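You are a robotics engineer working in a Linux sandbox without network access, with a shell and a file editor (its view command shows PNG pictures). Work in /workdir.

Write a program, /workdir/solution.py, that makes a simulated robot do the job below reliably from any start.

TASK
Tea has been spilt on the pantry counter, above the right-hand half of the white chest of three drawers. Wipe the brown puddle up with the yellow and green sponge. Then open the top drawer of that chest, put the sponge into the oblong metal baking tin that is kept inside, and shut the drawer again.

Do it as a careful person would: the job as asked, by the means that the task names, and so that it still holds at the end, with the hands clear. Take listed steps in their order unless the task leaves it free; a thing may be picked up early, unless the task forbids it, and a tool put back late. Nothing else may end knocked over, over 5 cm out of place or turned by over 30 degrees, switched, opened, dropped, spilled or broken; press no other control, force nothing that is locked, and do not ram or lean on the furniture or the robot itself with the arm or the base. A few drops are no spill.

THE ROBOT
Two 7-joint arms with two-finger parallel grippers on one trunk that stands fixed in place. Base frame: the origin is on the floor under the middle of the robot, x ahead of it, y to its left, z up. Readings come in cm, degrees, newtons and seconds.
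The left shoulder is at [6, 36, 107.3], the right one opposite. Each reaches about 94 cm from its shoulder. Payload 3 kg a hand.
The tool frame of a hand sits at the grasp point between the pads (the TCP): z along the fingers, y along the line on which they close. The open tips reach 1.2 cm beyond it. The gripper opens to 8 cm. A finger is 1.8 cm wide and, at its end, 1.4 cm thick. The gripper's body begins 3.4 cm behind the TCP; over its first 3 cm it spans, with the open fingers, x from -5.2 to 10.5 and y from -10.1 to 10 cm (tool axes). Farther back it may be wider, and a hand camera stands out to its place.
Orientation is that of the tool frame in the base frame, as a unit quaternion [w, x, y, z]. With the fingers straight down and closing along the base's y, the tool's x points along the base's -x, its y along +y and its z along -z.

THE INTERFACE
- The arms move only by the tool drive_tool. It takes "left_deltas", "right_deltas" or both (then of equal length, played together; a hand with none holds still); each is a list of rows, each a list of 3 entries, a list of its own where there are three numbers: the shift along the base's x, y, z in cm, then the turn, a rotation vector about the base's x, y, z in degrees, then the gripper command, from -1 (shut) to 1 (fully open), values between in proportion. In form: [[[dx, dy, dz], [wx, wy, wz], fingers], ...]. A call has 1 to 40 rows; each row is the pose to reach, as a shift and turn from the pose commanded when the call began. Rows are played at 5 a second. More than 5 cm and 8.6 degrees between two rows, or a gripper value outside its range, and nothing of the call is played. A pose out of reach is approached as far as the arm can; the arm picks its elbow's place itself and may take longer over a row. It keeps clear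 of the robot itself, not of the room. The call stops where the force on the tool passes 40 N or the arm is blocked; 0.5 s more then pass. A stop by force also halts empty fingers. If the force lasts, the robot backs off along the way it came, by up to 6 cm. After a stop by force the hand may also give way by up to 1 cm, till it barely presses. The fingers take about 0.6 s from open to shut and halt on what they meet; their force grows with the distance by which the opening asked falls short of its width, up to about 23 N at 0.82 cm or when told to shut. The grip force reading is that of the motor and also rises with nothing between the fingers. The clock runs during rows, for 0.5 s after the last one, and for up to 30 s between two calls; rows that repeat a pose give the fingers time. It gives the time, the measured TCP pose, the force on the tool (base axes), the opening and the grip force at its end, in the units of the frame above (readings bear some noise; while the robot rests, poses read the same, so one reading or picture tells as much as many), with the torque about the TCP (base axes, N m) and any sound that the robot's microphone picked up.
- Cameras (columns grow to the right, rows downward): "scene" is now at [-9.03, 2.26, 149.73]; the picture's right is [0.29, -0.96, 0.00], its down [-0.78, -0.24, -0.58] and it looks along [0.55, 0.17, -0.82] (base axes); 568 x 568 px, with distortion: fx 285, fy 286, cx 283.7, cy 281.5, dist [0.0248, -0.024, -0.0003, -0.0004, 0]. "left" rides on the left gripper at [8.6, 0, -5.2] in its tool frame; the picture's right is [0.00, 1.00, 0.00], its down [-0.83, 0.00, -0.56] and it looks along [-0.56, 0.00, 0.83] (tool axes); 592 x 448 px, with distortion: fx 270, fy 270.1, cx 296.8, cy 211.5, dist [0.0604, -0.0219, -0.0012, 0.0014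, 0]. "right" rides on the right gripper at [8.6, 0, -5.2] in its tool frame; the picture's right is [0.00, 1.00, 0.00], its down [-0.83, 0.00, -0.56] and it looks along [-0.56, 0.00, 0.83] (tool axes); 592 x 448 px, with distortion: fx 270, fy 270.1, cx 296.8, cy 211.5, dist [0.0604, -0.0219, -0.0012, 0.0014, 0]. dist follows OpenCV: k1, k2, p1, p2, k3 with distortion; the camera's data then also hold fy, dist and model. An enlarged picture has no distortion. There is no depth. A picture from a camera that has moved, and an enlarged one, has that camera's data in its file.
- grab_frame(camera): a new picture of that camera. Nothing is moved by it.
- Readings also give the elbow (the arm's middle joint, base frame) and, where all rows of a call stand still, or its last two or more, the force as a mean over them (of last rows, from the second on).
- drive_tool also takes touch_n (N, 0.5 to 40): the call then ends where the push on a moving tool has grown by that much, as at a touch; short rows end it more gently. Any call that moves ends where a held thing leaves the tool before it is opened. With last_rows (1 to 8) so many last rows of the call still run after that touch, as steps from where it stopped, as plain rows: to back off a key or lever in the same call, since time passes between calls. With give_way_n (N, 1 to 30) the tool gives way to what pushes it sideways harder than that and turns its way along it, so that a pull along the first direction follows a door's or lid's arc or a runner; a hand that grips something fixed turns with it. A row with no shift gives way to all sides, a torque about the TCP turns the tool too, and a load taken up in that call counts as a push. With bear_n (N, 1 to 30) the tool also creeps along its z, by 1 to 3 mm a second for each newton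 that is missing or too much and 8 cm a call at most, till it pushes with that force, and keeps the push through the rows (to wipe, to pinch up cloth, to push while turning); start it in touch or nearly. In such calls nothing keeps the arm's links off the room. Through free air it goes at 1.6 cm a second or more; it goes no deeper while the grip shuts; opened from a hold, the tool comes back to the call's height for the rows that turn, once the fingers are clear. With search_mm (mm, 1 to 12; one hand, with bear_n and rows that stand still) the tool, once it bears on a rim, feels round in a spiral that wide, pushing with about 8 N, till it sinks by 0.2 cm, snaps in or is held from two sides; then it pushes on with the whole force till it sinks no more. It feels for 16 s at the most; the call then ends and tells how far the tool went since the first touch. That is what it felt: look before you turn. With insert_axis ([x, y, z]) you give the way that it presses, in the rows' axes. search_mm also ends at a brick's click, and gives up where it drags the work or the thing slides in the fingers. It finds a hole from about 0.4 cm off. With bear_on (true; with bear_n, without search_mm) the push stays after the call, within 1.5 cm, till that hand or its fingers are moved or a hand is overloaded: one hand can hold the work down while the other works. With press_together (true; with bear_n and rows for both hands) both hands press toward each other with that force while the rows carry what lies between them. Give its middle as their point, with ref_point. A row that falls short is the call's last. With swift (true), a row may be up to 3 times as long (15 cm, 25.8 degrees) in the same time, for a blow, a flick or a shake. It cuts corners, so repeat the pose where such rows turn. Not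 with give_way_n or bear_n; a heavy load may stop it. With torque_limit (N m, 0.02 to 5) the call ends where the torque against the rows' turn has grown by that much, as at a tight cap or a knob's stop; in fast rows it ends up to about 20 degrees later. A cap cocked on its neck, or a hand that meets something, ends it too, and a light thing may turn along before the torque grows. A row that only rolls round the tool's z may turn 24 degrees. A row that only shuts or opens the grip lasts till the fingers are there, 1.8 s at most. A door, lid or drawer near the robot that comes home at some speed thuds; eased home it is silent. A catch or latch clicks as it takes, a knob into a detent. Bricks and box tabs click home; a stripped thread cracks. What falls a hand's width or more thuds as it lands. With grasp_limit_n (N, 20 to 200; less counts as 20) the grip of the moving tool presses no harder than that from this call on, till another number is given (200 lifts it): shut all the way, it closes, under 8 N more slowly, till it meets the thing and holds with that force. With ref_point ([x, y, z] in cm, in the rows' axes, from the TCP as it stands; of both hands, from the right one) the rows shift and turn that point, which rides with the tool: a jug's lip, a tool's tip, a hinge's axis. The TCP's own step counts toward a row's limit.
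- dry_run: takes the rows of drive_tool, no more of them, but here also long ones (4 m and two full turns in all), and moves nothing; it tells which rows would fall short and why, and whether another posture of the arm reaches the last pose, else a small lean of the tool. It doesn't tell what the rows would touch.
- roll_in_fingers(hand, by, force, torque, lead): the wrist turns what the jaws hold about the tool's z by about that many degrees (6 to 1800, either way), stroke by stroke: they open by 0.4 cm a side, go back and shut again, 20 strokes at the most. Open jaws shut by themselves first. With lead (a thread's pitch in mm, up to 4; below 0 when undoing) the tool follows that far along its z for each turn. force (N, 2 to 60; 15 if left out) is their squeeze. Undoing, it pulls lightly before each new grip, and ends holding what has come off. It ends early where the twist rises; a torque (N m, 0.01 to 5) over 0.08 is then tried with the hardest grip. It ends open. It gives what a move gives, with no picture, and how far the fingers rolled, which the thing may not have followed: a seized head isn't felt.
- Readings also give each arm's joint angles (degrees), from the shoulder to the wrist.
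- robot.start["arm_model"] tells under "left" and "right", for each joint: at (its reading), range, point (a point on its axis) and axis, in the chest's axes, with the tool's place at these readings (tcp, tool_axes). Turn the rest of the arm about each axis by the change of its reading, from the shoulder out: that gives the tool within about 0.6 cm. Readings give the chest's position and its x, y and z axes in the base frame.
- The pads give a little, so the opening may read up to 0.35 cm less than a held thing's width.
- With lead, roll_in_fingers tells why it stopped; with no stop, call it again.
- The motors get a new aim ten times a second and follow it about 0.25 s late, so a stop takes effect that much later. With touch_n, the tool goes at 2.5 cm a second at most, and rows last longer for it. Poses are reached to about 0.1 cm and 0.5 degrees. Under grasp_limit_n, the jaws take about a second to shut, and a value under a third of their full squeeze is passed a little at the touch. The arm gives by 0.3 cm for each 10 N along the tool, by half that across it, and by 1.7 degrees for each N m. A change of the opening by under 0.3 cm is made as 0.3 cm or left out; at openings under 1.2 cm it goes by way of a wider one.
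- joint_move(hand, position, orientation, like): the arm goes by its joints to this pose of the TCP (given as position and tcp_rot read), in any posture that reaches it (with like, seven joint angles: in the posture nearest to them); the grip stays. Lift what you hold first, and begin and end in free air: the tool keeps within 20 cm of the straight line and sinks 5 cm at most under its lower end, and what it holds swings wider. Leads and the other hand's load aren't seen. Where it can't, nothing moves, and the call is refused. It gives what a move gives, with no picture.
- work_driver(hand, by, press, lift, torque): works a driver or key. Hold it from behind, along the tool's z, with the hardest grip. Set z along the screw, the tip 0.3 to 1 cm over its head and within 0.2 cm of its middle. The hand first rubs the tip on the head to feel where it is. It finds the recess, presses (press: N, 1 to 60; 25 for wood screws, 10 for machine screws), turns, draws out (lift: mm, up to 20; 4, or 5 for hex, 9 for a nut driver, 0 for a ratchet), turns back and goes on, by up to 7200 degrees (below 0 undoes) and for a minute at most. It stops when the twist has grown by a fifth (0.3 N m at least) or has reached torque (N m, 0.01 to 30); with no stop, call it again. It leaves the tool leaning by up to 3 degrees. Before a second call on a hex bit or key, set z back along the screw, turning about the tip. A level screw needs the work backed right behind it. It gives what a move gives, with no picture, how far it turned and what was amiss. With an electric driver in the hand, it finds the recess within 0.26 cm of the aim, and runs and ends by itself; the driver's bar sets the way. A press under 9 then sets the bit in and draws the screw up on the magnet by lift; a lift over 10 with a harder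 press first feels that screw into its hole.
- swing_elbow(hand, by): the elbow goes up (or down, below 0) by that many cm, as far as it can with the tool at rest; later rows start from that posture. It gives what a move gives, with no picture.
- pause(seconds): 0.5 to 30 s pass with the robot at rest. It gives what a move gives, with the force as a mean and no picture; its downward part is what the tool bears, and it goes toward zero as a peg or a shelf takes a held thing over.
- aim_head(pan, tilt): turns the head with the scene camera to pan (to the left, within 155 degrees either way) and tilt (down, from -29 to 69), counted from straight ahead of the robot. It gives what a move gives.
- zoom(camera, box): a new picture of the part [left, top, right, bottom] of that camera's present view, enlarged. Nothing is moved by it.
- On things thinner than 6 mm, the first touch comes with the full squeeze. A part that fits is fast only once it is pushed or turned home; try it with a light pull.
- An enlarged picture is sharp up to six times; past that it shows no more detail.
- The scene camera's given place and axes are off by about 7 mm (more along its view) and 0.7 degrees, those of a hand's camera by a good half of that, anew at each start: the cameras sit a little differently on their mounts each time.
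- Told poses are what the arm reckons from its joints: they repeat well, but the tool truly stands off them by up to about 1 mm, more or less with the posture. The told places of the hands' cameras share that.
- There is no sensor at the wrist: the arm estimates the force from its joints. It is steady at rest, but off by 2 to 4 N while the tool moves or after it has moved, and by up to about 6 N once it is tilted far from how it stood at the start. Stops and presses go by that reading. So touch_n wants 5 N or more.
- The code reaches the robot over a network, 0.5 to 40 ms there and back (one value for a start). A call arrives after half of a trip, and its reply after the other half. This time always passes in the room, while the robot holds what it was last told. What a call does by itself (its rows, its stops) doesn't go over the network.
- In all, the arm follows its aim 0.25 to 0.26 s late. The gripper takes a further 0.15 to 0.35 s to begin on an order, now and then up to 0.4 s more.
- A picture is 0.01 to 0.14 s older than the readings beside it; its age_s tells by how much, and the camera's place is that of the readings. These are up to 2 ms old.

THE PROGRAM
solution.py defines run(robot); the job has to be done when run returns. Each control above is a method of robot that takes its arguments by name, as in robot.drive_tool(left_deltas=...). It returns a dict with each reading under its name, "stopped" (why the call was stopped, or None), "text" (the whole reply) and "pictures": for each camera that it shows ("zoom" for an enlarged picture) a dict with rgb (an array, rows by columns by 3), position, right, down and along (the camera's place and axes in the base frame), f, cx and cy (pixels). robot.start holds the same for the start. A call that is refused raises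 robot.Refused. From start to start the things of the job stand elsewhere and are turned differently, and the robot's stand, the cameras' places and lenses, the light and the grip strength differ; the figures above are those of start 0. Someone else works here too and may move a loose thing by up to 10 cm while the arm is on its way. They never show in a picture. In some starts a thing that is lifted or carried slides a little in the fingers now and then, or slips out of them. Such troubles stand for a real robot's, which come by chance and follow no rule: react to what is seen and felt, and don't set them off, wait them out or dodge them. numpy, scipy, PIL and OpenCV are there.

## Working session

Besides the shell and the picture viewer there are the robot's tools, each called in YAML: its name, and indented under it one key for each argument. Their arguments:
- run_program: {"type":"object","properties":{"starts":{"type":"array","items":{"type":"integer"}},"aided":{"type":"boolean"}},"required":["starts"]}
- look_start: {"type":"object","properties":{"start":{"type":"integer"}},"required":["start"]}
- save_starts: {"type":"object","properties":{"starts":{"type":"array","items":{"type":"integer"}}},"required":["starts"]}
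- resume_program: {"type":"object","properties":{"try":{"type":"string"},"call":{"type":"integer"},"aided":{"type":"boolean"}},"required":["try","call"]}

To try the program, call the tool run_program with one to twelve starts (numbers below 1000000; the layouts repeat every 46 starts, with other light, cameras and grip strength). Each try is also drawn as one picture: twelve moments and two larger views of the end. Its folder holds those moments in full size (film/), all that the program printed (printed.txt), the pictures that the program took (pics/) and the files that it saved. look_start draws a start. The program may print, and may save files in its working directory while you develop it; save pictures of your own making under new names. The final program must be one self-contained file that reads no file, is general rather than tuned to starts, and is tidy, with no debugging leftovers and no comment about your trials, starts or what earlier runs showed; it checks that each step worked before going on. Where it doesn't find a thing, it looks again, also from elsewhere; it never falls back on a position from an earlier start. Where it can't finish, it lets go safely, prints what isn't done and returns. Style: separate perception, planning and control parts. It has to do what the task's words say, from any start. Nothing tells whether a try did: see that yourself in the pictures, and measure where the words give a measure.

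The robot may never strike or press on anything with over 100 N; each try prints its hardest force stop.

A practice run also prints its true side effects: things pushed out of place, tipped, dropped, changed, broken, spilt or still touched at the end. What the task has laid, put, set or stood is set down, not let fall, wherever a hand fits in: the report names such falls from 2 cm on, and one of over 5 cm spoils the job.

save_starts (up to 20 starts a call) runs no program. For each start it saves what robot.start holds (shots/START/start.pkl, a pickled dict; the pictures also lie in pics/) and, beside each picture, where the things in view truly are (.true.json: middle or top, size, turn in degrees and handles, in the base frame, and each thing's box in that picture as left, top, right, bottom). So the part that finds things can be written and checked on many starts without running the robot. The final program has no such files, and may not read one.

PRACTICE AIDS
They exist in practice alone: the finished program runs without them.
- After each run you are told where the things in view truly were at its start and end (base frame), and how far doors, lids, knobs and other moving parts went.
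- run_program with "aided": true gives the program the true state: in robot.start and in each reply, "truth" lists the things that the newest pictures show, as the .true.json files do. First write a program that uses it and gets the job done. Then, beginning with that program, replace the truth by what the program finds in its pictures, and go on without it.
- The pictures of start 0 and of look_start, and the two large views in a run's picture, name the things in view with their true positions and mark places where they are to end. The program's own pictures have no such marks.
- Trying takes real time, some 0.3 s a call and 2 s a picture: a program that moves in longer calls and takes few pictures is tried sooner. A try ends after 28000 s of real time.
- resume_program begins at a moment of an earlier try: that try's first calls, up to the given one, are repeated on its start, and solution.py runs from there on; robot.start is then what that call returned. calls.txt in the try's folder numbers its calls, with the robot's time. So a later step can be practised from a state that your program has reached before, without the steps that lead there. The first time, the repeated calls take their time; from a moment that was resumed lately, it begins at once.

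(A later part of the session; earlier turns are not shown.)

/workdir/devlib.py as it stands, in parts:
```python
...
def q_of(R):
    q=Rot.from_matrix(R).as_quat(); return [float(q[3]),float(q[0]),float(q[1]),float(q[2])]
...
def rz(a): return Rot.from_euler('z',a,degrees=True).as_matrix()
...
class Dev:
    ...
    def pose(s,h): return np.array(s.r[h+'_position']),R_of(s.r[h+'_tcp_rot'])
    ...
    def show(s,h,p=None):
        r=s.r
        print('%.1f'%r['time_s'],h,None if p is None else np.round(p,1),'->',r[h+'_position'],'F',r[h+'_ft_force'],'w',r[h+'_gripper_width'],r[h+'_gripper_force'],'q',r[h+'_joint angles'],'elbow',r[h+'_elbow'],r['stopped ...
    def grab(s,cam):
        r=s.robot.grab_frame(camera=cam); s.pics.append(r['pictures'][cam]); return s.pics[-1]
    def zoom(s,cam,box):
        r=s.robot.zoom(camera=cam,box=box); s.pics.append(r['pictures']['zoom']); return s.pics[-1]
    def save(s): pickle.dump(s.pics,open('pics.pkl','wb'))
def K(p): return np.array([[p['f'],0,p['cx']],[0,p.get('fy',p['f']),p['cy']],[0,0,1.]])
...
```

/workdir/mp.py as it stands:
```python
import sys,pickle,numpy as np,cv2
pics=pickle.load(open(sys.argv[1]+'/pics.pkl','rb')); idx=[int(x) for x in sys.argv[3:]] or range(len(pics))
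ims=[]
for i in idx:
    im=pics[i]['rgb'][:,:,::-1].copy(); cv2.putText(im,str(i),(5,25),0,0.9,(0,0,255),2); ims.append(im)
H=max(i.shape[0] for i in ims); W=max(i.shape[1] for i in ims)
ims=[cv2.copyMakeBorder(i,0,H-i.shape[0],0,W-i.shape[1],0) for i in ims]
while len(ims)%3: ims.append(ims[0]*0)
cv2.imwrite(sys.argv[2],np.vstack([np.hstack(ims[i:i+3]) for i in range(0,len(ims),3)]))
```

View /workdir/v/a.png

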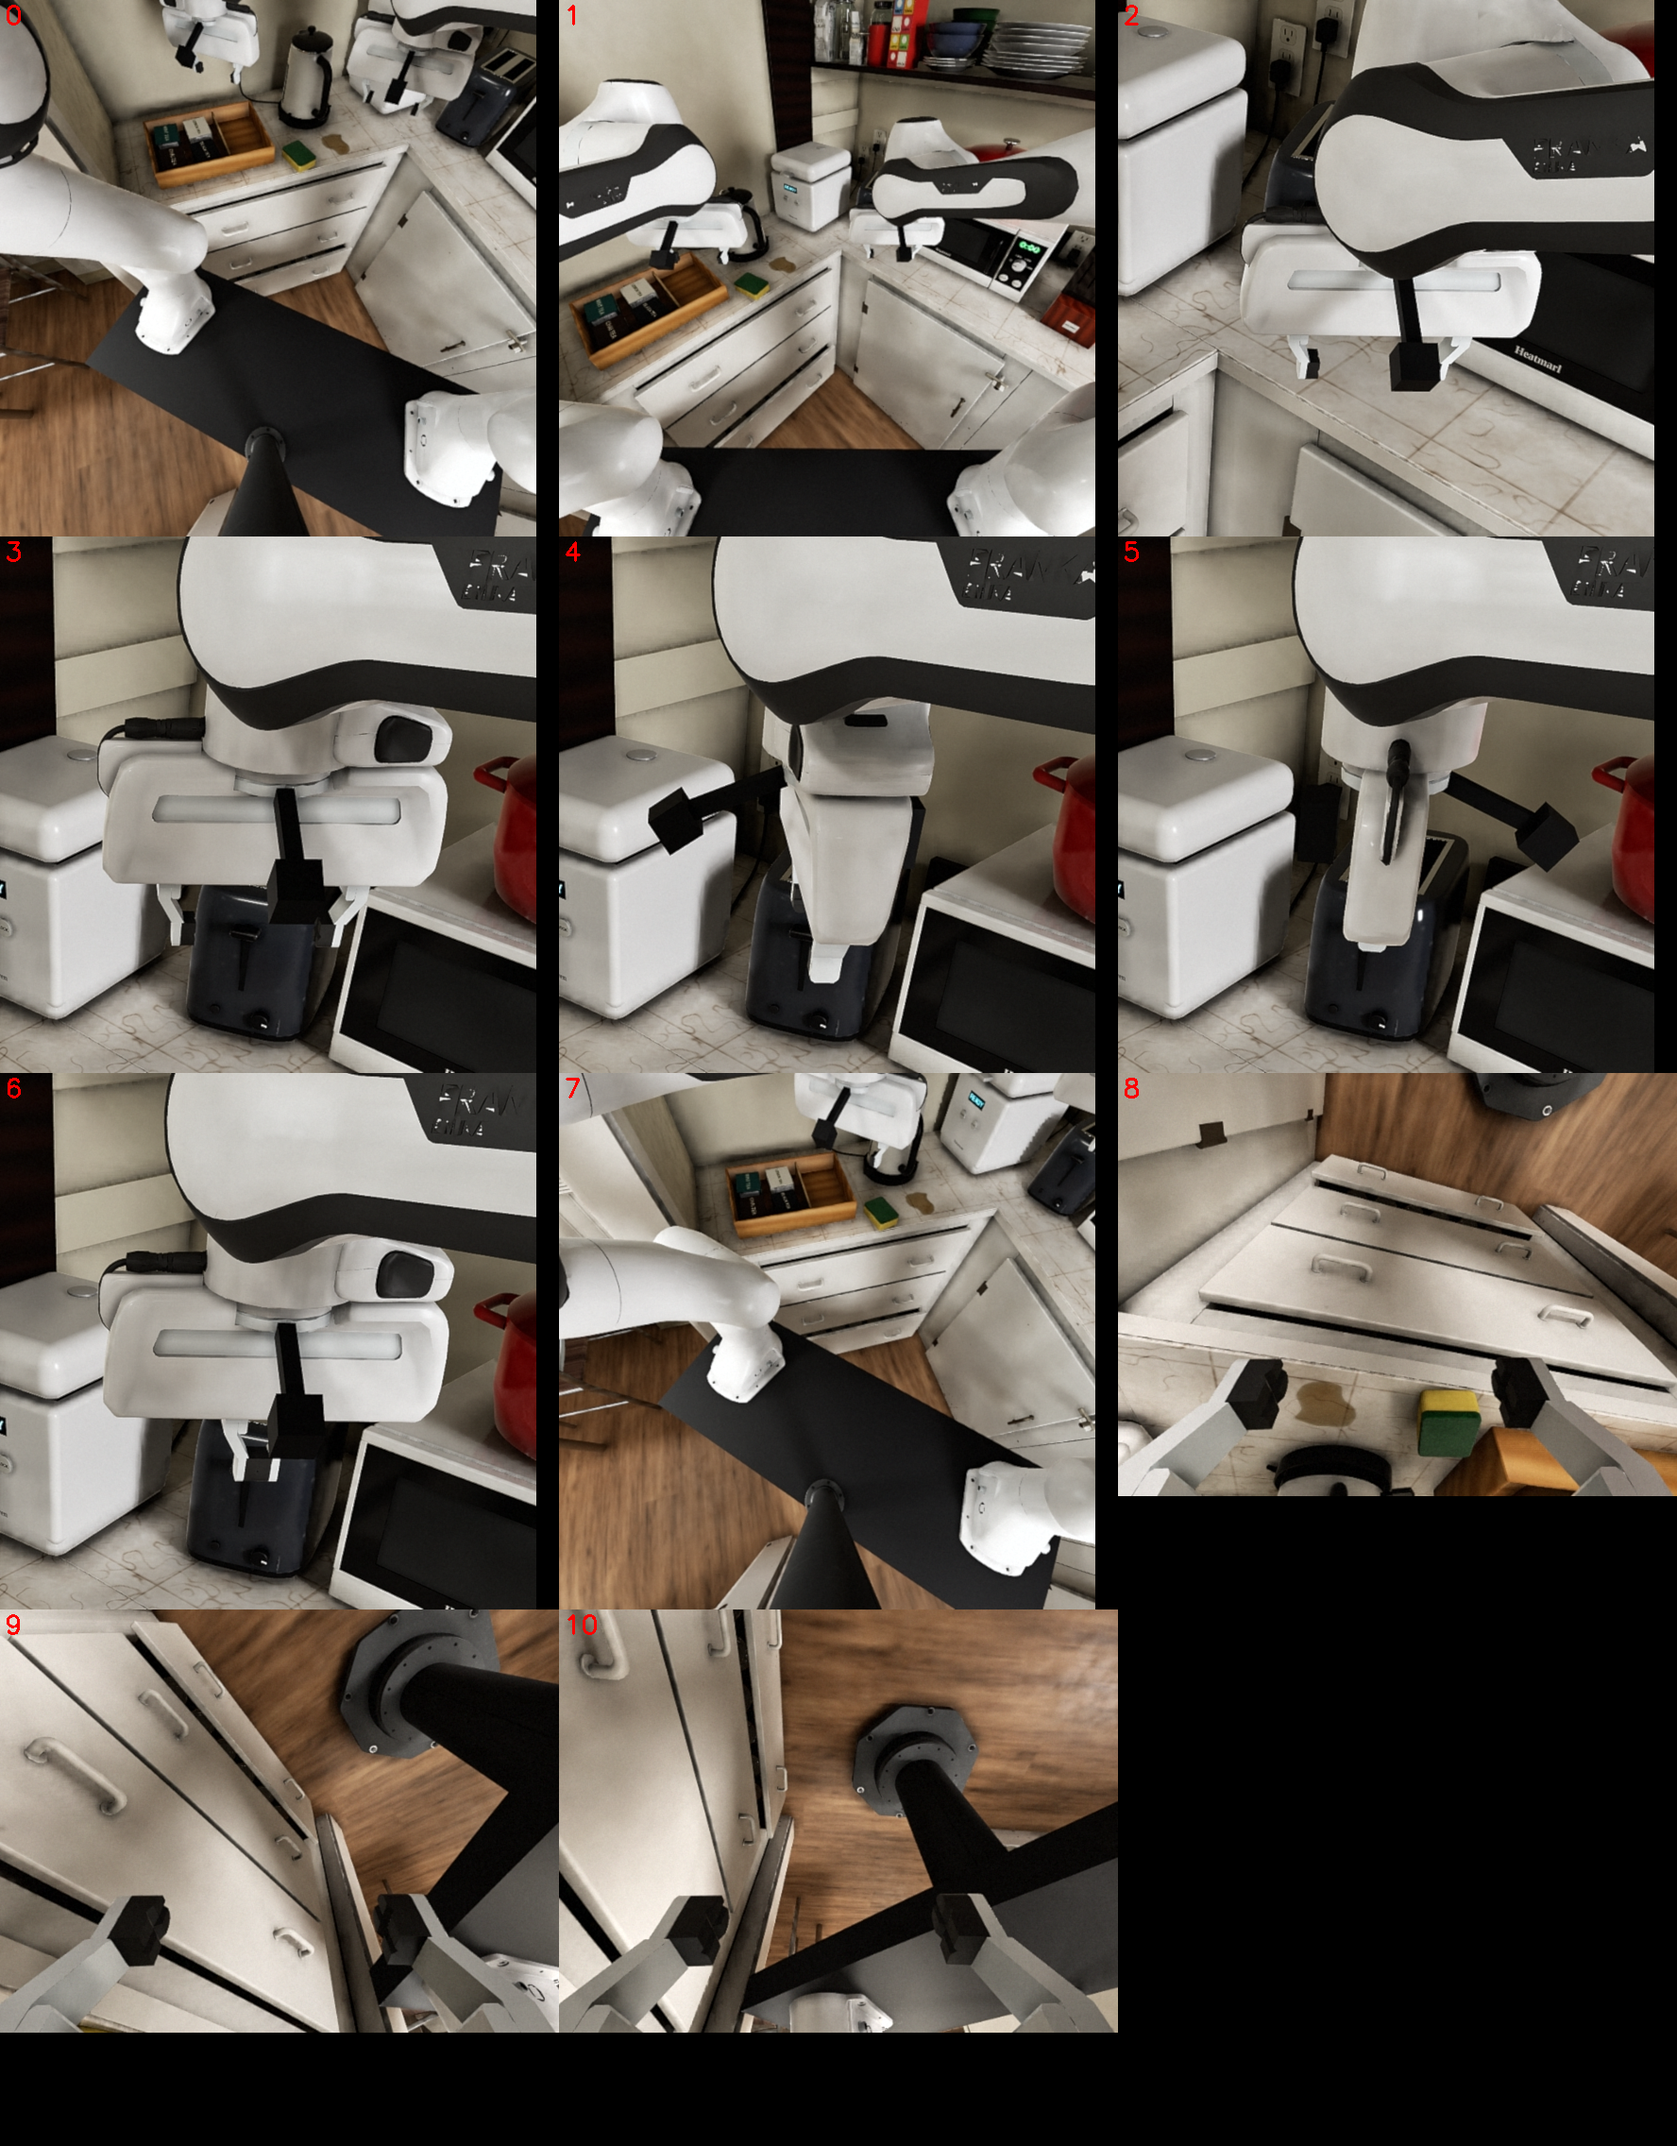

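```bash
cd /workdir; cat > kin.py <<'E'
import numpy as np
from devlib import *
def skew(a): return np.array([[0,-a[2],a[1]],[a[2],0,-a[0]],[-a[1],a[0],0]])
class Arm:
    def __init__(s,start,hand):
        m=start['arm_model'][hand]; C=np.array(start['chest axes']).T; o=np.array(start['chest position'])
        s.hand=hand; s.at=np.array(m['at']); s.lo,s.hi=np.array(m['range']).T
        s.P=np.array(m['point'])@C.T+o; A=np.array(m['axis'])@C.T; s.A=A/np.linalg.norm(A,axis=1,keepdims=True)
        s.tcp=C@np.array(m['tcp'])+o; s.R=C@np.array(m['tool_axes']).T
        s.K=np.array([skew(a) for a in s.A]); s.K2=s.K@s.K
        S,U,E,W,F=s.P[1],s.P[2],s.P[3],s.P[4],s.P[6]
        side=1 if hand=='right' else -1
        fore=s.A[4]*side; tx,ty,tz=s.R.T; off=s.A[5]*side
        sp=[(0,S+k*s.A[1],6.5) for k in(-6,6)]+[(2,S+(U-S)*t,6.5) for t in(.4,.7)]+[(3,E+k*s.A[3],6.5) for k in(-5,5)]
        sp+=[(4,W-t*fore+k*off,r) for t,k,r in[(31,0,6.5),(24,0,6.2),(18,4.5,5.5),(12,7.5,4.5),(6,8,4.5),(0,7.5,5.5)]]
        sp+=[(5,W,5.5),(5,F-tz*15,5),(5,F-tz*9,5),(6,F-tz*3.5,5)]
        sp+=[(6,F-tz*2.5-side*ty*6,3.5)]
        sp+=[(6,s.tcp-tz*7.2+ty*k,3.3) for k in(-7.2,-2.5,2.5,7.2)]
        sp+=[(6,s.tcp-tz*5.4+ty*k,2.2) for k in(-8.3,-4.2,0,4.2,8.3)]
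        sp+=[(6,s.tcp-tz*5.6+tx*8.9,2.2)]
        s.link=np.array([a[0] for a in sp]); s.C=np.array([a[1] for a in sp]); s.rad=np.array([a[2] for a in sp])
    def chain(s,q):
        th=np.radians(q-s.at); N=len(q)
        Rj=np.eye(3)+np.sin(th)[...,None,None]*s.K+(1-np.cos(th))[...,None,None]*s.K2
        R=np.broadcast_to(np.eye(3),(N,3,3)); t=np.zeros((N,3)); Rs=[];ts=[]
        for j in range(7):
            t=t+R@s.P[j]; R=R@Rj[:,j]; t=t-R@s.P[j]; Rs.append(R); ts.append(t)
        return np.stack(Rs,1),np.stack(ts,1)
    def fk(s,q):
        R,t=s.chain(np.atleast_2d(q)); return R[:,6]@s.tcp+t[:,6],R[:,6]@s.R
    def spheres(s,q):
        R,t=s.chain(np.atleast_2d(q)); return np.einsum('nkij,kj->nki',R[:,s.link],s.C)+t[:,s.link]
    def ik(s,p,Rt,q,it=40,margin=3):
        q=np.array(q,float)
        for _ in range(it):
            R,t=s.chain(q); pc=R[:,6]@s.tcp+t[:,6]; Rc=R[:,6]@s.R
            e=np.concatenate([p-pc,20*Rot.from_matrix(Rt@Rc.transpose(0,2,1)).as_rotvec()],1)
            if np.abs(e).max()<.02: break
            A=np.einsum('nkij,kj->nki',R,s.A); P=np.einsum('nkij,kj->nki',R,s.P)+t
            J=np.concatenate([np.cross(A,pc[:,None]-P),20*A],2).transpose(0,2,1)
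            for k in range(2):
                dq=np.degrees((J.transpose(0,2,1)@np.linalg.solve(J@J.transpose(0,2,1)+4*np.eye(6),e[...,None]))[...,0])
                stuck=((q<=s.lo+margin)&(dq<0))|((q>=s.hi-margin)&(dq>0)); J=J*~stuck[:,None,:]
            dq*=np.minimum(1,25/(np.abs(dq).max(1,keepdims=True)+1e-9))
            q=np.clip(q+dq,s.lo+margin,s.hi-margin)
        return q,np.abs(e).max(1)<.15
    def margin(s,q): return np.minimum(q-s.lo,s.hi-q).min(-1)
def boxdist(P,B):
    B=np.array(B,float); d=np.abs(P[...,None,:]-B.mean(2))-(B[:,:,1]-B[:,:,0])/2
    return np.linalg.norm(np.maximum(d,0),axis=-1)+np.minimum(d.max(-1),0)
ROOM=[[(2.7,60),(-100,50),(0,87.5)],[(-200,60),(-100,-39.5),(0,87.5)],[(45,60),(-100,50),(0,250)],
[(-4,60),(48,59),(0,250)],[(-200,-75),(48,59),(0,250)],[(9,33),(3.9,39),(87,93.3)],[(16,37),(-23,-4),(87,112)],
[(15,45),(-65,-33),(87,116)],[(-100,20),(-100,-50),(87,130)],[(-200,45),(-100,-62),(87,250)]]
BODY=[[(-20,16),(-50,50),(69,74)],[(-10,10),(-10,10),(0,70)],[(-17,-5),(-6,6),(70,160)],[(-9,14),(27,45),(70,100)],[(-9,14),(-45,-27),(70,100)]]
class Stand:
    def __init__(s,n,l,ang):
        s.R=rz(ang); s.o=-s.R@[n,l,0]
    def w(s,p): return np.array(p,float)@s.R.T+s.o
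    def loc(s,p): return (np.array(p,float)-s.o)@s.R
def clear(arm,q,st,opened=0,split=False):
    P=arm.spheres(q); room=list(ROOM)
    if opened: room=room+[[(2.9-opened,4.7-opened),(-36.5,36.5),(59,79)],[(2.9-opened,5),(-35,-33),(59,77)],[(2.9-opened,5),(33,35),(59,77)]]
    a=boxdist(st.loc(P),room).min(-1)-arm.rad; b=(boxdist(P,BODY).min(-1)-arm.rad)[:,10:].min(1)
    own=(np.linalg.norm(P[:,12:,None]-P[:,None,:4],axis=-1)-arm.rad[12:,None]-arm.rad[:4]).min((1,2))
    return a[:,:16].min(1),a[:,16:].min(1),np.minimum(b,own)
STANDS={'A':(-49.6,39.8,45),'B':(-49.6,59.8,0),'C':(-49.6,19.8,0),'D':(-54.6,24.8,45),'E':(-54.6,34.8,45),'F':(-49.6,34.8,45),'G':(-54.6,14.8,0),'H':(-49.6,19.8,45),'I':(-54.6,29.8,45)}
def handle_R(pitch,yaw,flip):
    z=np.array([np.cos(np.radians(pitch)),0,-np.sin(np.radians(pitch))]); y=np.array([-z[2],0,z[0]])*flip
    R=np.stack([np.cross(y,z),y,z],1); return Rot.from_rotvec(y*flip*np.radians(yaw)).as_matrix()@R
E
cat > t1.py <<'E'
from kin import *
import time
st0=pickle.load(open('shots/0/start.pkl','rb')); arms={h:Arm(st0,h) for h in('left','right')}
print(arms['right'].fk([-117.7, 25.8, 150.5, 156.8, 120.7, -32.9, -100.2]), arms['left'].fk([4.1, -47.0, 12.0, 142.7, 8.6, 83.7, 11.4]))
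rng=np.random.default_rng(0)
for k,v in STANDS.items():
    st=Stand(*v); res=[]; t0=time.time()
    for h,a in arms.items():
        for hl in(-20.3,20.3):
            best=[]
            for pitch in(10,25):
                for yaw in(-30,-15,0,15,30):
                    for flip in(1,-1):
                        R=st.R@handle_R(pitch,yaw,flip)
                        q=rng.uniform(a.lo,a.hi,(24,7))*0.6+0.4*np.array([0,0,0,120,0,60,-45])
                        q,ok=a.ik(st.w([0,hl,70.2]),R,q,30); q=q[ok]
                        if not len(q): continue
                        q2,ok=a.ik(st.w([-14,hl,70.2]),R,q,15); q=q[ok]; q2=q2[ok]
                        if not len(q): continue
                        c=np.minimum(clear(a,q,st),clear(a,q2,st)); m=np.minimum(a.margin(q),a.margin(q2))
                        sc=np.minimum(np.minimum(c[0],c[2])*3,m); sc[c[1]<0.5]=-9; i=sc.argmax()
                        best.append((round(sc[i],1),pitch,yaw,flip,c[:,i].round(1).tolist(),round(m[i]),q[i].round().tolist(),q2[i].round().tolist()))
            best.sort(reverse=True)
            for b in best[:2]: print(k,h,hl,*b)
    print(time.time()-t0)
E
python3 t1.py
```

```text
(array([[ 39.98190744, -30.06884733,  99.9442849 ]]), array([[[-0.86444956, -0.00768696,  0.50266134],
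        [-0.00742277,  0.9999694 ,  0.00252742],
        [-0.50266545, -0.00154645, -0.86448006]]])) (array([[ 34.99252645,  24.91562044, 117.96062329]]), array([[[-9.99999156e-01, -1.31399094e-04,  1.33834019e-03],
        [-1.26867152e-04,  9.99994421e-01,  3.35574476e-03],
        [-1.33881347e-03,  3.35561195e-03, -9.99993514e-01]]]))
A left -20.3 11.4 25 -30 -1 [3.8, 1.2, 23.8] 12 [29.0, 87.0, 19.0, 46.0, -117.0, 53.0, -133.0] [39.0, 86.0, 22.0, 49.0, -113.0, 64.0, -131.0]
A left -20.3 10.9 25 -30 1 [3.6, 0.9, 23.6] 13 [35.0, 86.0, 4.0, 45.0, -103.0, 47.0, 49.0] [46.0, 84.0, 8.0, 48.0, -99.0, 58.0, 50.0]
A left 20.3 14.2 25 30 1 [4.9, 1.2, 4.7] 21 [-94.0, -68.0, 137.0, 118.0, -14.0, 52.0, 36.0] [-85.0, -63.0, 143.0, 115.0, -9.0, 66.0, 41.0]
A left 20.3 14.2 25 15 1 [4.7, 1.7, 4.8] 39 [84.0, 60.0, -40.0, 127.0, -40.0, 40.0, 55.0] [92.0, 55.0, -32.0, 124.0, -31.0, 54.0, 56.0]
A right -20.3 23.9 25 0 1 [8.0, 1.9, 31.3] 27 [14.0, 67.0, 7.0, 77.0, 134.0, 32.0, -68.0] [5.0, 52.0, 6.0, 108.0, 137.0, 47.0, -79.0]
A right -20.3 23.2 25 15 1 [7.7, 1.7, 35.6] 23 [42.0, 76.0, -35.0, 79.0, 137.0, 63.0, -35.0] [43.0, 64.0, -37.0, 108.0, 136.0, 78.0, -48.0]
A right 20.3 27.6 10 30 1 [9.2, 3.7, 10.8] 28 [18.0, 71.0, 31.0, 93.0, 132.0, 47.0, -92.0] [7.0, 63.0, 32.0, 121.0, 134.0, 60.0, -104.0]
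A right 20.3 21.5 10 30 -1 [9.2, 0.9, 11.7] 21 [32.0, 64.0, 15.0, 95.0, 140.0, 56.0, 98.0] [26.0, 55.0, 16.0, 123.0, 142.0, 71.0, 86.0]
1.0668463706970215
B right -20.3 31.6 10 -15 1 [10.5, 3.6, 18.6] 34 [-72.0, 57.0, 15.0, 113.0, 130.0, 64.0, -93.0] [-82.0, 53.0, 7.0, 124.0, 118.0, 74.0, -92.0]
B right -20.3 29.8 25 0 1 [9.9, 1.9, 23.5] 31 [-22.0, 60.0, -34.0, 112.0, 133.0, 77.0, -59.0] [-28.0, 60.0, -40.0, 124.0, 125.0, 91.0, -67.0]
B right 20.3 2.0 25 30 -1 [6.6, 0.9, 0.7] 17 [-20.0, 43.0, -2.0, 142.0, 127.0, 72.0, 100.0] [-26.0, 44.0, -10.0, 157.0, 117.0, 84.0, 87.0]
B right 20.3 1.9 25 30 1 [7.2, 1.2, 0.6] 9 [-100.0, 90.0, 56.0, 131.0, 116.0, 5.0, -125.0] [-127.0, 88.0, 47.0, 152.0, 85.0, -1.0, -111.0]
0.9728093147277832
C left 20.3 1.1 25 30 1 [8.3, 1.2, 0.4] 31 [97.0, 68.0, -43.0, 111.0, -45.0, 38.0, 43.0] [111.0, 60.0, -38.0, 123.0, -41.0, 46.0, 49.0]
C left 20.3 1.0 25 30 -1 [8.3, 0.9, 0.3] 3 [-102.0, -57.0, 157.0, 109.0, -69.0, 54.0, -126.0] [-90.0, -51.0, 161.0, 120.0, -61.0, 59.0, -120.0]
C right -20.3 -3.8 25 30 -1 [-1.3, 0.9, 0.7] 3 [19.0, 51.0, -32.0, 144.0, 140.0, 92.0, 116.0] [15.0, 57.0, -34.0, 159.0, 134.0, 109.0, 103.0]
C right -20.3 -7.1 25 30 1 [-2.4, 1.2, 0.6] 16 [4.0, 46.0, -22.0, 143.0, 134.0, 85.0, -71.0] [-0.0, 50.0, -27.0, 158.0, 126.0, 99.0, -84.0]
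C right 20.3 1.1 25 30 -1 [8.3, 0.9, 0.4] 3 [106.0, 75.0, -49.0, 123.0, -157.0, 45.0, -206.0] [131.0, 75.0, -47.0, 135.0, -140.0, 37.0, -206.0]
C right 20.3 1.1 25 -30 -1 [8.3, 1.2, 0.4] 26 [-78.0, -73.0, 133.0, 110.0, -36.0, 36.0, 37.0] [-64.0, -65.0, 138.0, 122.0, -32.0, 44.0, 43.0]
1.01544189453125
D left -20.3 27.2 25 -15 -1 [9.1, 1.7, 19.1] 28 [9.0, 69.0, 32.0, 89.0, -123.0, 75.0, -123.0] [18.0, 71.0, 37.0, 91.0, -117.0, 86.0, -120.0]
D left -20.3 27.0 10 -30 1 [9.0, 0.9, 15.7] 28 [59.0, 71.0, -29.0, 90.0, -106.0, 48.0, 84.0] [69.0, 68.0, -23.0, 93.0, -95.0, 57.0, 77.0]
D left 20.3 21.3 25 30 -1 [8.3, 0.9, 7.1] 37 [18.0, 44.0, 8.0, 136.0, -79.0, 74.0, -102.0] [27.0, 46.0, 19.0, 137.0, -65.0, 80.0, -95.0]
D left 20.3 13.9 10 30 -1 [4.8, 0.9, 4.6] 19 [-19.0, 69.0, 41.0, 130.0, -100.0, 121.0, -91.0] [-8.0, 80.0, 49.0, 128.0, -86.0, 130.0, -76.0]
D right -20.3 22.0 10 -30 1 [9.2, 0.9, 15.7] 22 [64.0, 77.0, -33.0, 78.0, -134.0, 40.0, -90.0] [76.0, 67.0, -35.0, 111.0, -140.0, 55.0, -75.0]
D right -20.3 17.8 25 15 1 [5.9, 1.7, 29.3] 24 [41.0, 68.0, -14.0, 78.0, 137.0, 44.0, -47.0] [38.0, 53.0, -14.0, 111.0, 140.0, 59.0, -62.0]
D right 20.3 11.7 10 30 -1 [9.1, 0.9, 4.6] 12 [29.0, 87.0, 46.0, 69.0, 137.0, 32.0, 76.0] [12.0, 81.0, 47.0, 105.0, 145.0, 49.0, 58.0]
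D right 20.3 11.2 10 30 1 [9.2, 3.7, 3.7] 14 [36.0, 81.0, 35.0, 70.0, 143.0, 38.0, -96.0] [23.0, 71.0, 37.0, 107.0, 150.0, 56.0, -112.0]
1.0966076850891113
E left -20.3 20.8 25 -30 -1 [6.9, 1.2, 24.4] 23 [23.0, 76.0, 15.0, 66.0, -123.0, 52.0, -121.0] [32.0, 73.0, 20.0, 72.0, -118.0, 64.0, -120.0]
E left -20.3 20.7 25 -30 1 [6.9, 0.9, 24.4] 24 [23.0, 75.0, 14.0, 66.0, -122.0, 52.0, 59.0] [33.0, 73.0, 19.0, 72.0, -117.0, 63.0, 60.0]
E left 20.3 25.4 25 15 1 [8.5, 1.7, 8.7] 38 [28.0, 45.0, 2.0, 129.0, -86.0, 68.0, 77.0] [37.0, 45.0, 12.0, 130.0, -72.0, 76.0, 81.0]
E left 20.3 25.3 25 15 -1 [8.4, 1.7, 8.6] 43 [42.0, 45.0, -10.0, 129.0, -80.0, 59.0, -104.0] [51.0, 44.0, 0.0, 131.0, -66.0, 68.0, -102.0]
E right -20.3 23.2 25 15 1 [7.7, 1.7, 36.2] 24 [38.0, 75.0, -23.0, 69.0, 132.0, 51.0, -36.0] [37.0, 59.0, -23.0, 104.0, 133.0, 65.0, -53.0]
E right -20.3 19.7 25 0 1 [7.7, 1.9, 31.3] 20 [21.0, 72.0, 6.0, 67.0, 138.0, 26.0, -66.0] [12.0, 54.0, 7.0, 104.0, 144.0, 43.0, -81.0]
E right 20.3 23.0 10 30 1 [9.2, 3.7, 10.8] 23 [28.0, 76.0, 31.0, 78.0, 135.0, 41.0, -88.0] [16.0, 66.0, 33.0, 111.0, 140.0, 56.0, -104.0]
E right 20.3 22.7 10 30 -1 [9.2, 0.9, 11.7] 23 [29.0, 75.0, 29.0, 78.0, 136.0, 43.0, 93.0] [18.0, 65.0, 31.0, 112.0, 141.0, 58.0, 78.0]
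1.0655238628387451
F left -20.3 11.6 25 -30 1 [3.9, 0.9, 19.3] 12 [67.0, 87.0, -50.0, 70.0, -58.0, 21.0, 60.0] [77.0, 82.0, -43.0, 72.0, -54.0, 32.0, 56.0]
F left -20.3 11.6 25 -30 -1 [3.9, 1.2, 19.2] 12 [67.0, 87.0, -50.0, 70.0, -57.0, 21.0, -121.0] [78.0, 83.0, -44.0, 72.0, -53.0, 32.0, -124.0]
F left 20.3 13.2 25 15 -1 [4.9, 1.7, 4.4] 40 [86.0, 59.0, -41.0, 134.0, -44.0, 36.0, -119.0] [94.0, 52.0, -31.0, 132.0, -33.0, 51.0, -118.0]
F left 20.3 12.9 25 30 -1 [4.5, 0.9, 4.3] 40 [80.0, 59.0, -37.0, 126.0, -28.0, 50.0, -133.0] [89.0, 55.0, -29.0, 124.0, -20.0, 63.0, -128.0]
F right -20.3 19.5 25 15 1 [7.7, 1.7, 32.1] 19 [-129.0, -75.0, 140.0, 86.0, 145.0, 64.0, -35.0] [-126.0, -65.0, 139.0, 114.0, 143.0, 80.0, -47.0]
F right -20.3 18.8 25 0 1 [8.0, 1.9, 27.8] 19 [23.0, 63.0, -0.0, 83.0, 145.0, 36.0, -69.0] [17.0, 50.0, -2.0, 114.0, 145.0, 52.0, -79.0]
F right 20.3 24.4 10 30 -1 [9.2, 0.9, 8.2] 24 [18.0, 75.0, 37.0, 91.0, 135.0, 44.0, 81.0] [7.0, 68.0, 37.0, 120.0, 138.0, 57.0, 68.0]
F right 20.3 21.8 10 30 1 [9.2, 3.7, 7.3] 23 [24.0, 71.0, 31.0, 92.0, 138.0, 48.0, -94.0] [14.0, 63.0, 32.0, 121.0, 141.0, 62.0, -107.0]
1.0879621505737305
G left -20.3 6.9 25 -30 1 [7.4, 0.9, 2.3] 8 [54.0, 91.0, 5.0, 34.0, -122.0, 26.0, 51.0] [68.0, 71.0, 1.0, 72.0, -125.0, 42.0, 70.0]
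G left -20.3 6.9 25 -30 -1 [7.6, 1.2, 2.3] 7 [50.0, 92.0, 18.0, 36.0, -132.0, 29.0, -132.0] [58.0, 72.0, 15.0, 73.0, -133.0, 48.0, -115.0]
G left 20.3 6.9 25 30 1 [8.3, 1.2, 2.3] 24 [-89.0, -69.0, 135.0, 112.0, -53.0, 33.0, 47.0] [-74.0, -61.0, 140.0, 127.0, -50.0, 39.0, 54.0]
G left 20.3 6.9 25 30 -1 [8.3, 0.9, 2.3] 43 [29.0, 56.0, 19.0, 110.0, -103.0, 80.0, -124.0] [35.0, 52.0, 25.0, 123.0, -95.0, 88.0, -112.0]
G right -20.3 6.9 25 -30 1 [8.3, 0.9, 2.3] 22 [-110.0, -65.0, 135.0, 130.0, -120.0, 33.0, -78.0] [-97.0, -60.0, 142.0, 149.0, -112.0, 40.0, -70.0]
G right -20.3 6.9 25 -30 -1 [8.3, 1.2, 2.3] 18 [-9.0, 47.0, 20.0, 138.0, -140.0, 79.0, 67.0] [-6.0, 47.0, 22.0, 156.0, -135.0, 94.0, 79.0]
G right 20.3 6.9 25 -30 1 [8.3, 0.9, 2.3] 37 [50.0, 62.0, 6.0, 91.0, -86.0, 74.0, -132.0] [57.0, 56.0, 11.0, 105.0, -80.0, 81.0, -122.0]
G right 20.3 6.9 25 -30 -1 [8.3, 1.2, 2.3] 37 [61.0, 62.0, -7.0, 91.0, -76.0, 66.0, 47.0] [70.0, 55.0, -2.0, 105.0, -71.0, 72.0, 56.0]
1.02885103225708
H left -20.3 25.5 25 -15 -1 [8.5, 1.7, 12.7] 27 [78.0, 72.0, -45.0, 102.0, -63.0, 26.0, -113.0] [87.0, 67.0, -38.0, 102.0, -55.0, 40.0, -118.0]
H left -20.3 23.0 10 -15 -1 [8.6, 4.2, 9.6] 23 [79.0, 76.0, -42.0, 97.0, -68.0, 43.0, -111.0] [88.0, 72.0, -35.0, 96.0, -59.0, 56.0, -116.0]
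H left 20.3 2.7 25 30 -1 [5.0, 0.9, 0.9] 30 [32.0, 43.0, 0.0, 144.0, -73.0, 67.0, -96.0] [40.0, 44.0, 14.0, 143.0, -55.0, 72.0, -91.0]
H left 20.3 -5.8 25 15 -1 [5.4, 1.7, -1.9] 22 [-26.0, 60.0, 43.0, 152.0, -112.0, 108.0, -92.0] [-12.0, 77.0, 51.0, 147.0, -96.0, 121.0, -76.0]
H right -20.3 24.2 10 -30 1 [9.2, 0.9, 8.6] 24 [62.0, 66.0, -20.0, 94.0, -138.0, 53.0, -95.0] [70.0, 57.0, -21.0, 123.0, -140.0, 68.0, -83.0]
H right -20.3 23.2 25 -30 -1 [8.3, 1.2, 10.8] 23 [68.0, 67.0, -31.0, 90.0, -132.0, 31.0, 78.0] [78.0, 56.0, -32.0, 120.0, -141.0, 45.0, 93.0]
H right 20.3 -7.2 10 30 -1 [9.2, 0.9, -2.4] 3 [49.0, 71.0, 20.0, 83.0, 160.0, 49.0, 86.0] [37.0, 64.0, 30.0, 114.0, 161.0, 66.0, 72.0]
H right 20.3 -9.3 25 0 -1 [9.9, 1.9, -3.1] 5 [-76.0, -84.0, 130.0, 69.0, -119.0, 9.0, 96.0] [-53.0, -75.0, 130.0, 101.0, -129.0, 18.0, 114.0]
1.1314561367034912
I left -20.3 25.9 25 -15 -1 [8.6, 1.7, 21.9] 27 [21.0, 72.0, 20.0, 74.0, -112.0, 66.0, -126.0] [30.0, 72.0, 25.0, 77.0, -106.0, 77.0, -124.0]
I left -20.3 25.7 10 -30 -1 [8.6, 3.7, 19.2] 26 [20.0, 73.0, 19.0, 81.0, -136.0, 72.0, -117.0] [29.0, 73.0, 24.0, 84.0, -129.0, 84.0, -119.0]
I left 20.3 24.9 25 30 -1 [8.3, 0.9, 9.4] 44 [27.0, 46.0, 2.0, 129.0, -72.0, 71.0, -108.0] [36.0, 46.0, 12.0, 130.0, -59.0, 78.0, -102.0]
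I left 20.3 23.4 25 30 1 [8.3, 1.2, 7.8] 40 [24.0, 46.0, 4.0, 129.0, -74.0, 73.0, 72.0] [33.0, 47.0, 14.0, 130.0, -61.0, 80.0, 79.0]
I right -20.3 23.1 25 15 1 [7.7, 1.7, 32.8] 24 [45.0, 73.0, -26.0, 76.0, 138.0, 51.0, -38.0] [45.0, 58.0, -26.0, 109.0, 140.0, 66.0, -53.0]
I right -20.3 15.3 10 -30 1 [9.2, 0.9, 19.2] 15 [65.0, 84.0, -43.0, 73.0, -133.0, 34.0, -81.0] [80.0, 76.0, -44.0, 108.0, -141.0, 49.0, -63.0]
I right 20.3 19.2 10 30 -1 [9.2, 0.9, 8.2] 19 [31.0, 79.0, 34.0, 75.0, 138.0, 39.0, 87.0] [18.0, 69.0, 36.0, 109.0, 145.0, 55.0, 71.0]
I right 20.3 17.6 10 30 1 [9.2, 3.7, 7.3] 18 [27.0, 81.0, 39.0, 74.0, 135.0, 36.0, -96.0] [13.0, 73.0, 41.0, 109.0, 142.0, 52.0, -113.0]
1.0989129543304443
```

```bash
cd /workdir; cat >> kin.py <<'E'
def path_ok(a,st,q0,q1,opened=0,m=2.):
    n=int(np.abs(q1-q0).max()/3)+2; Q=np.linspace(q0,q1,n); c=np.min(clear(a,Q,st,opened),0); return c.min()>min(m,c[0]-.1,c[-1]-.1)
def route(a,st,q0,q1,opened=0):
    rng=np.random.default_rng(1)
    if path_ok(a,st,q0,q1,opened): return [q1]
    V=np.clip((q0+q1)/2+rng.normal(0,35,(1500,7)),a.lo+5,a.hi-5); V=V[np.min(clear(a,V,st,opened),0)>5]
    V=V[np.argsort(np.linalg.norm(V-q0,axis=1)+np.linalg.norm(V-q1,axis=1))]
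    for v in V:
        if path_ok(a,st,q0,v,opened) and path_ok(a,st,v,q1,opened): return [v,q1]
    raise Exception('no route')
def jmove(D,a,st,q1,opened=0):
    q0=np.array(D.r[a.hand+'_joint angles'])
    for q in route(a,st,q0,q1,opened):
        n=int(np.abs(q-q0).max()/70)+1
        for qq in np.linspace(q0,q,n+1)[1:]:
            p,R=a.fk(qq); D.r=D.robot.joint_move(hand=a.hand,position=p[0].tolist(),orientation=q_of(R[0]),like=qq.tolist()); print('like',qq.round()); D.show(a.hand,p[0])
        q0=q
def solve(a,st,p,R,opened=0,near=None,n=60):
    rng=np.random.default_rng(0)
    q=rng.uniform(a.lo,a.hi,(n,7))*0.6+0.4*np.array([0,0,0,120,0,60,-45])
    if near is not None: q=near+rng.normal(0,5,(n,7))
    q,ok=a.ik(np.array(p),R,q,50); q=q[ok]; c=clear(a,q,st,opened)
    sc=np.minimum(np.minimum(c[0],c[2])*3,a.margin(q))-0.05*np.abs(q[:,[0,2]]).sum(1)
    return q[sc.argmax()]
def stand_of(robot):
    d=[t for t in robot.start['truth'] if t['name']=='top pantry drawer'][0]
    ang=np.degrees(np.arctan2(-d['axis'][1],-d['axis'][0])); hm=np.mean(d['handles'],0)*[1,1,0]; o=-rz(ang).T@hm
    return Stand(o[0],o[1],ang)
E
cat > solution.py <<'E'
import sys; sys.path.insert(0,'/workdir')
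from kin import *
def run(robot):
    D=Dev(robot); st=stand_of(robot); a=Arm(robot.start,'right'); h='right'
    D.go('left',[35,35,122],DOWN)
    R=st.R@handle_R(22,-20,1); p=st.w([0,-20.3,70.2])
    q=solve(a,st,p,R); print(q.round())
    q=solve(a,st,p-R[:,2]*7,R,near=q)
    jmove(D,a,st,q); D.grab(h); robot.aim_head(pan=20,tilt=55); D.grab('scene')
    D.go(h,p-R[:,2]*4,R,g=0.); D.grab(h)
    D.go(h,p+R[:,2]*.2,R,touch_n=8); D.grab(h)
    D.go(h,D.pose(h)[0],g=-1,hold=6,give_way_n=5); D.grab(h)
    for k in range(7):
        D.go(h,D.pose(h)[0]+st.R@[-4,0,0],step=1,touch_n=30,hold=0); print(st.loc(D.pose(h)[0]))
        if D.r['stopped']: break
    D.grab('scene'); D.grab(h)
    D.zoom('scene',[200,130,440,370])
    D.save()
E
```

```text
(no output)
```

run_program:
  starts: [16]
  aided: true

```text
start 16: the program ran to its end; ended at 24 s after 21 calls; force stops 0; side effects: spare sponge was laid on the spill, not wiped over it; picture: runs/007_start16/film.png
truly, at the start (base frame, cm): sponge middle [56.9, 24.0, 89.1]; top pantry drawer middle [60.4, 32.3, 67.0], slid to 0.0 (shut 0.0, open 29.6); loaf pan middle [82.3, 23.2, 64.4], turned -135.0 degrees; black tea box middle [43.8, 48.7, 90.3], turned -130.0 degrees; wooden tray middle [48.9, 51.1, 90.4], turned -135.0 degrees; lemon tea box middle [51.4, 56.4, 90.3], turned -133.0 degrees; chai tea box middle [37.0, 55.4, 90.3], turned -136.0 degrees; mint tea box middle [44.7, 63.1, 90.3], turned -139.0 degrees; kettle switch middle [68.7, 34.2, 91.3], turned to 0.0 degrees (shut 0.0, open 14.0); kettle lid middle [79.2, 31.1, 109.0], turned to -0.0 degrees (shut 0.0, open 82.0); kettle plug middle [77.8, 55.2, 103.0], turned -45.0 degrees; kettle middle [77.2, 29.1, 98.9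], turned -135.0 degrees; kettle cord middle [80.8, 41.8, 89.7]; kettle base middle [79.4, 31.3, 88.6], turned -135.0 degrees
truly, at the end (base frame, cm): sponge middle [56.9, 24.0, 89.1]; top pantry drawer middle [51.0, 23.0, 67.0], slid to 13.22 (shut 0.0, open 29.6); loaf pan middle [72.9, 13.8, 64.4], turned -135.0 degrees; garlic bulb middle [58.0, 17.8, 62.8], turned -33.0 degrees; peppermint box middle [48.2, 19.5, 64.9], turned -45.0 degrees; peppermint box middle [54.0, 24.8, 64.9], turned -48.0 degrees; garlic bulb middle [63.6, 23.7, 62.9], turned -48.0 degrees; rooibos box middle [41.8, 25.9, 64.9], turned -44.0 degrees; black tea box middle [43.8, 48.7, 90.3], turned -130.0 degrees; peppermint box middle [59.4, 30.2, 64.9], turned -45.0 degrees; rooibos box middle [46.9, 31.3, 64.9], turned -46.0 degrees; chai tea box middle [37.0, 55.4, 90.3], turned -136.0 degrees; wooden tray middle [48.9, 51.1, 90.4], turned -135.0 degrees; green tea box middle [34.5, 32.6, 64.9], turned -46.0 degrees; lemon tea box middle [51.4, 56.4, 90.3], turned -133.0 degrees; baking cupboard door middle [53.5, -33.8, 40.6], turned to 0.0 degrees (shut 0.0, open 105.0)
truly, parts that move: top pantry drawer slides from 0 (shut) to 296 (open) mm: 0 at the start, 0 to 132.2 on the way, 132.2 at the end; kettle switch turns from 0 (shut) to 14 (open) degrees: 0 at the start, 0 to 0 on the way, 0 at the end; kettle lid turns from 0 (shut) to 82 (open) degrees: -0 at the start, -0 to -0 on the way, -0 at the end; toaster cancel button slides from 0 (shut) to 2 (open) mm: -0 at the start, -0 to -0 on the way, -0 at the end; toaster browning dial turns from 0 (shut) to 250 (open) degrees: 100 at the start, 100 to 100 on the way, 100 at the end; rice cooker cook button slides from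 0 (shut) to 3 (open) mm: -0 at the start, -0 to -0 on the way, -0 at the end; rice cooker stop button slides from 0 (shut) to 3 (open) mm: -0 at the start, -0 to -0 on the way, -0 at the end; middle pantry drawer slides from 0 (shut) to 296 (open) mm: 0 at the start, 0 to 0 on the way, 0 at the end
   92. -152.   32.  -76.]
like [ 50.  11.  -3. 109. -37.  70.   4.]
3.3 right [ 53.1   0.2 106.3] -> [53.12, 0.3, 106.21] F [2.7, -0.2, -1.3] w 8.0 0.2 q [47.9, 11.0, -0.6, 108.4, -37.7, 70.0, 4.7] elbow [15.51, -25.61, 136.71] None {}
like [ 62.  18. -11. 116. -74.  64. -35.]
4.9 right [ 55.2   2.1 100.3] -> [55.18, 2.05, 100.22] F [4.6, -1.2, -1.8] w 8.0 0.1 q [60.1, 18.3, -9.1, 116.0, -74.8, 64.4, -34.6] elbow [15.9, -21.32, 134.7] None {}
like [  71.   39.  -23.  113. -113.   52.  -56.]
6.5 right [58.8  6.4 87.3] -> [58.8, 6.41, 87.31] F [3.2, -3.1, -0.1] w 8.0 0.0 q [69.5, 38.9, -22.2, 112.6, -113.6, 52.5, -55.8] elbow [18.0, -13.01, 127.11] None {}
like [  79.   60.  -36.  109. -153.   40.  -77.]
8.1 right [57.4  4.1 72.7] -> [57.46, 4.08, 72.64] F [2.6, -3.2, 1.8] w 8.0 0.1 q [78.4, 59.4, -35.2, 109.3, -153.1, 39.7, -77.3] elbow [16.78, -6.98, 117.6] None {}
10.4 right [60.   5.2 71.6] -> [60.03, 5.2, 71.61] F [2.3, -4.0, 1.1] w 3.99 0.0 q [75.2, 63.1, -34.4, 102.5, -152.7, 38.0, -78.0] elbow [18.5, -7.0, 115.62] None {}
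12.6 right [63.6  6.8 70.1] -> [63.59, 6.73, 70.13] F [2.3, -3.5, 2.6] w 3.99 0.0 q [70.2, 68.3, -33.5, 91.6, -152.6, 33.5, -79.4] elbow [21.11, -7.48, 112.61] None {}
14.9 right [63.6  6.7 70.1] -> [63.61, 6.78, 70.23] F [3.7, -3.0, 5.2] w 1.09 24.0 q [70.3, 68.3, -33.6, 91.6, -152.5, 33.6, -79.6] elbow [21.11, -7.48, 112.61] None {'left_mean force': [1.26, 1.09, 2.96], 'right_mean force': [3.7, -3.17, 5.17]}
17.0 right [60.8  4.  70.2] -> [60.96, 4.14, 70.24] F [8.4, 1.1, 2.2] w 1.09 24.0 q [73.2, 64.9, -33.7, 101.2, -154.3, 39.0, -76.9] elbow [19.5, -7.09, 114.5] None {}
[ -3.57088924 -20.34346209  70.24      ]
19.1 right [58.1  1.3 70.2] -> [58.17, 1.34, 70.24] F [9.5, -0.4, 2.2] w 1.09 24.4 q [75.9, 61.9, -33.9, 110.2, -155.3, 44.1, -74.8] elbow [18.0, -7.01, 116.1] None {}
[ -7.52361615 -20.35053316  70.24      ]
21.2 right [55.3 -1.5 70.2] -> [55.34, -1.5, 70.23] F [9.7, 0.5, 2.6] w 1.09 24.1 q [78.3, 59.4, -33.9, 118.4, -155.6, 48.9, -73.1] elbow [16.71, -6.9, 117.5] None {}
[-11.5329116  -20.35760423  70.23      ]
23.9 right [52.5 -4.3 70.2] -> [52.38, -4.49, 70.43] F [4.6, -4.6, 1.0] w 0.0 18.9 q [80.5, 56.9, -33.8, 126.5, -155.5, 53.8, -71.2] elbow [15.49, -6.89, 118.79] stopped in row 5 (right hand): the held thing left the tool; the commanded pose is now the measured one {'stopped in row 5 (right hand)': 'the held thing left the tool; the commanded pose is now the measured one'}
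[-15.74019695 -20.37881743  70.43      ]
```

```bash
cd /workdir; python3 mp.py runs/007_start16 v/a.png 0 1 2 3 4 5 6 7
```

```text
(no output)
```

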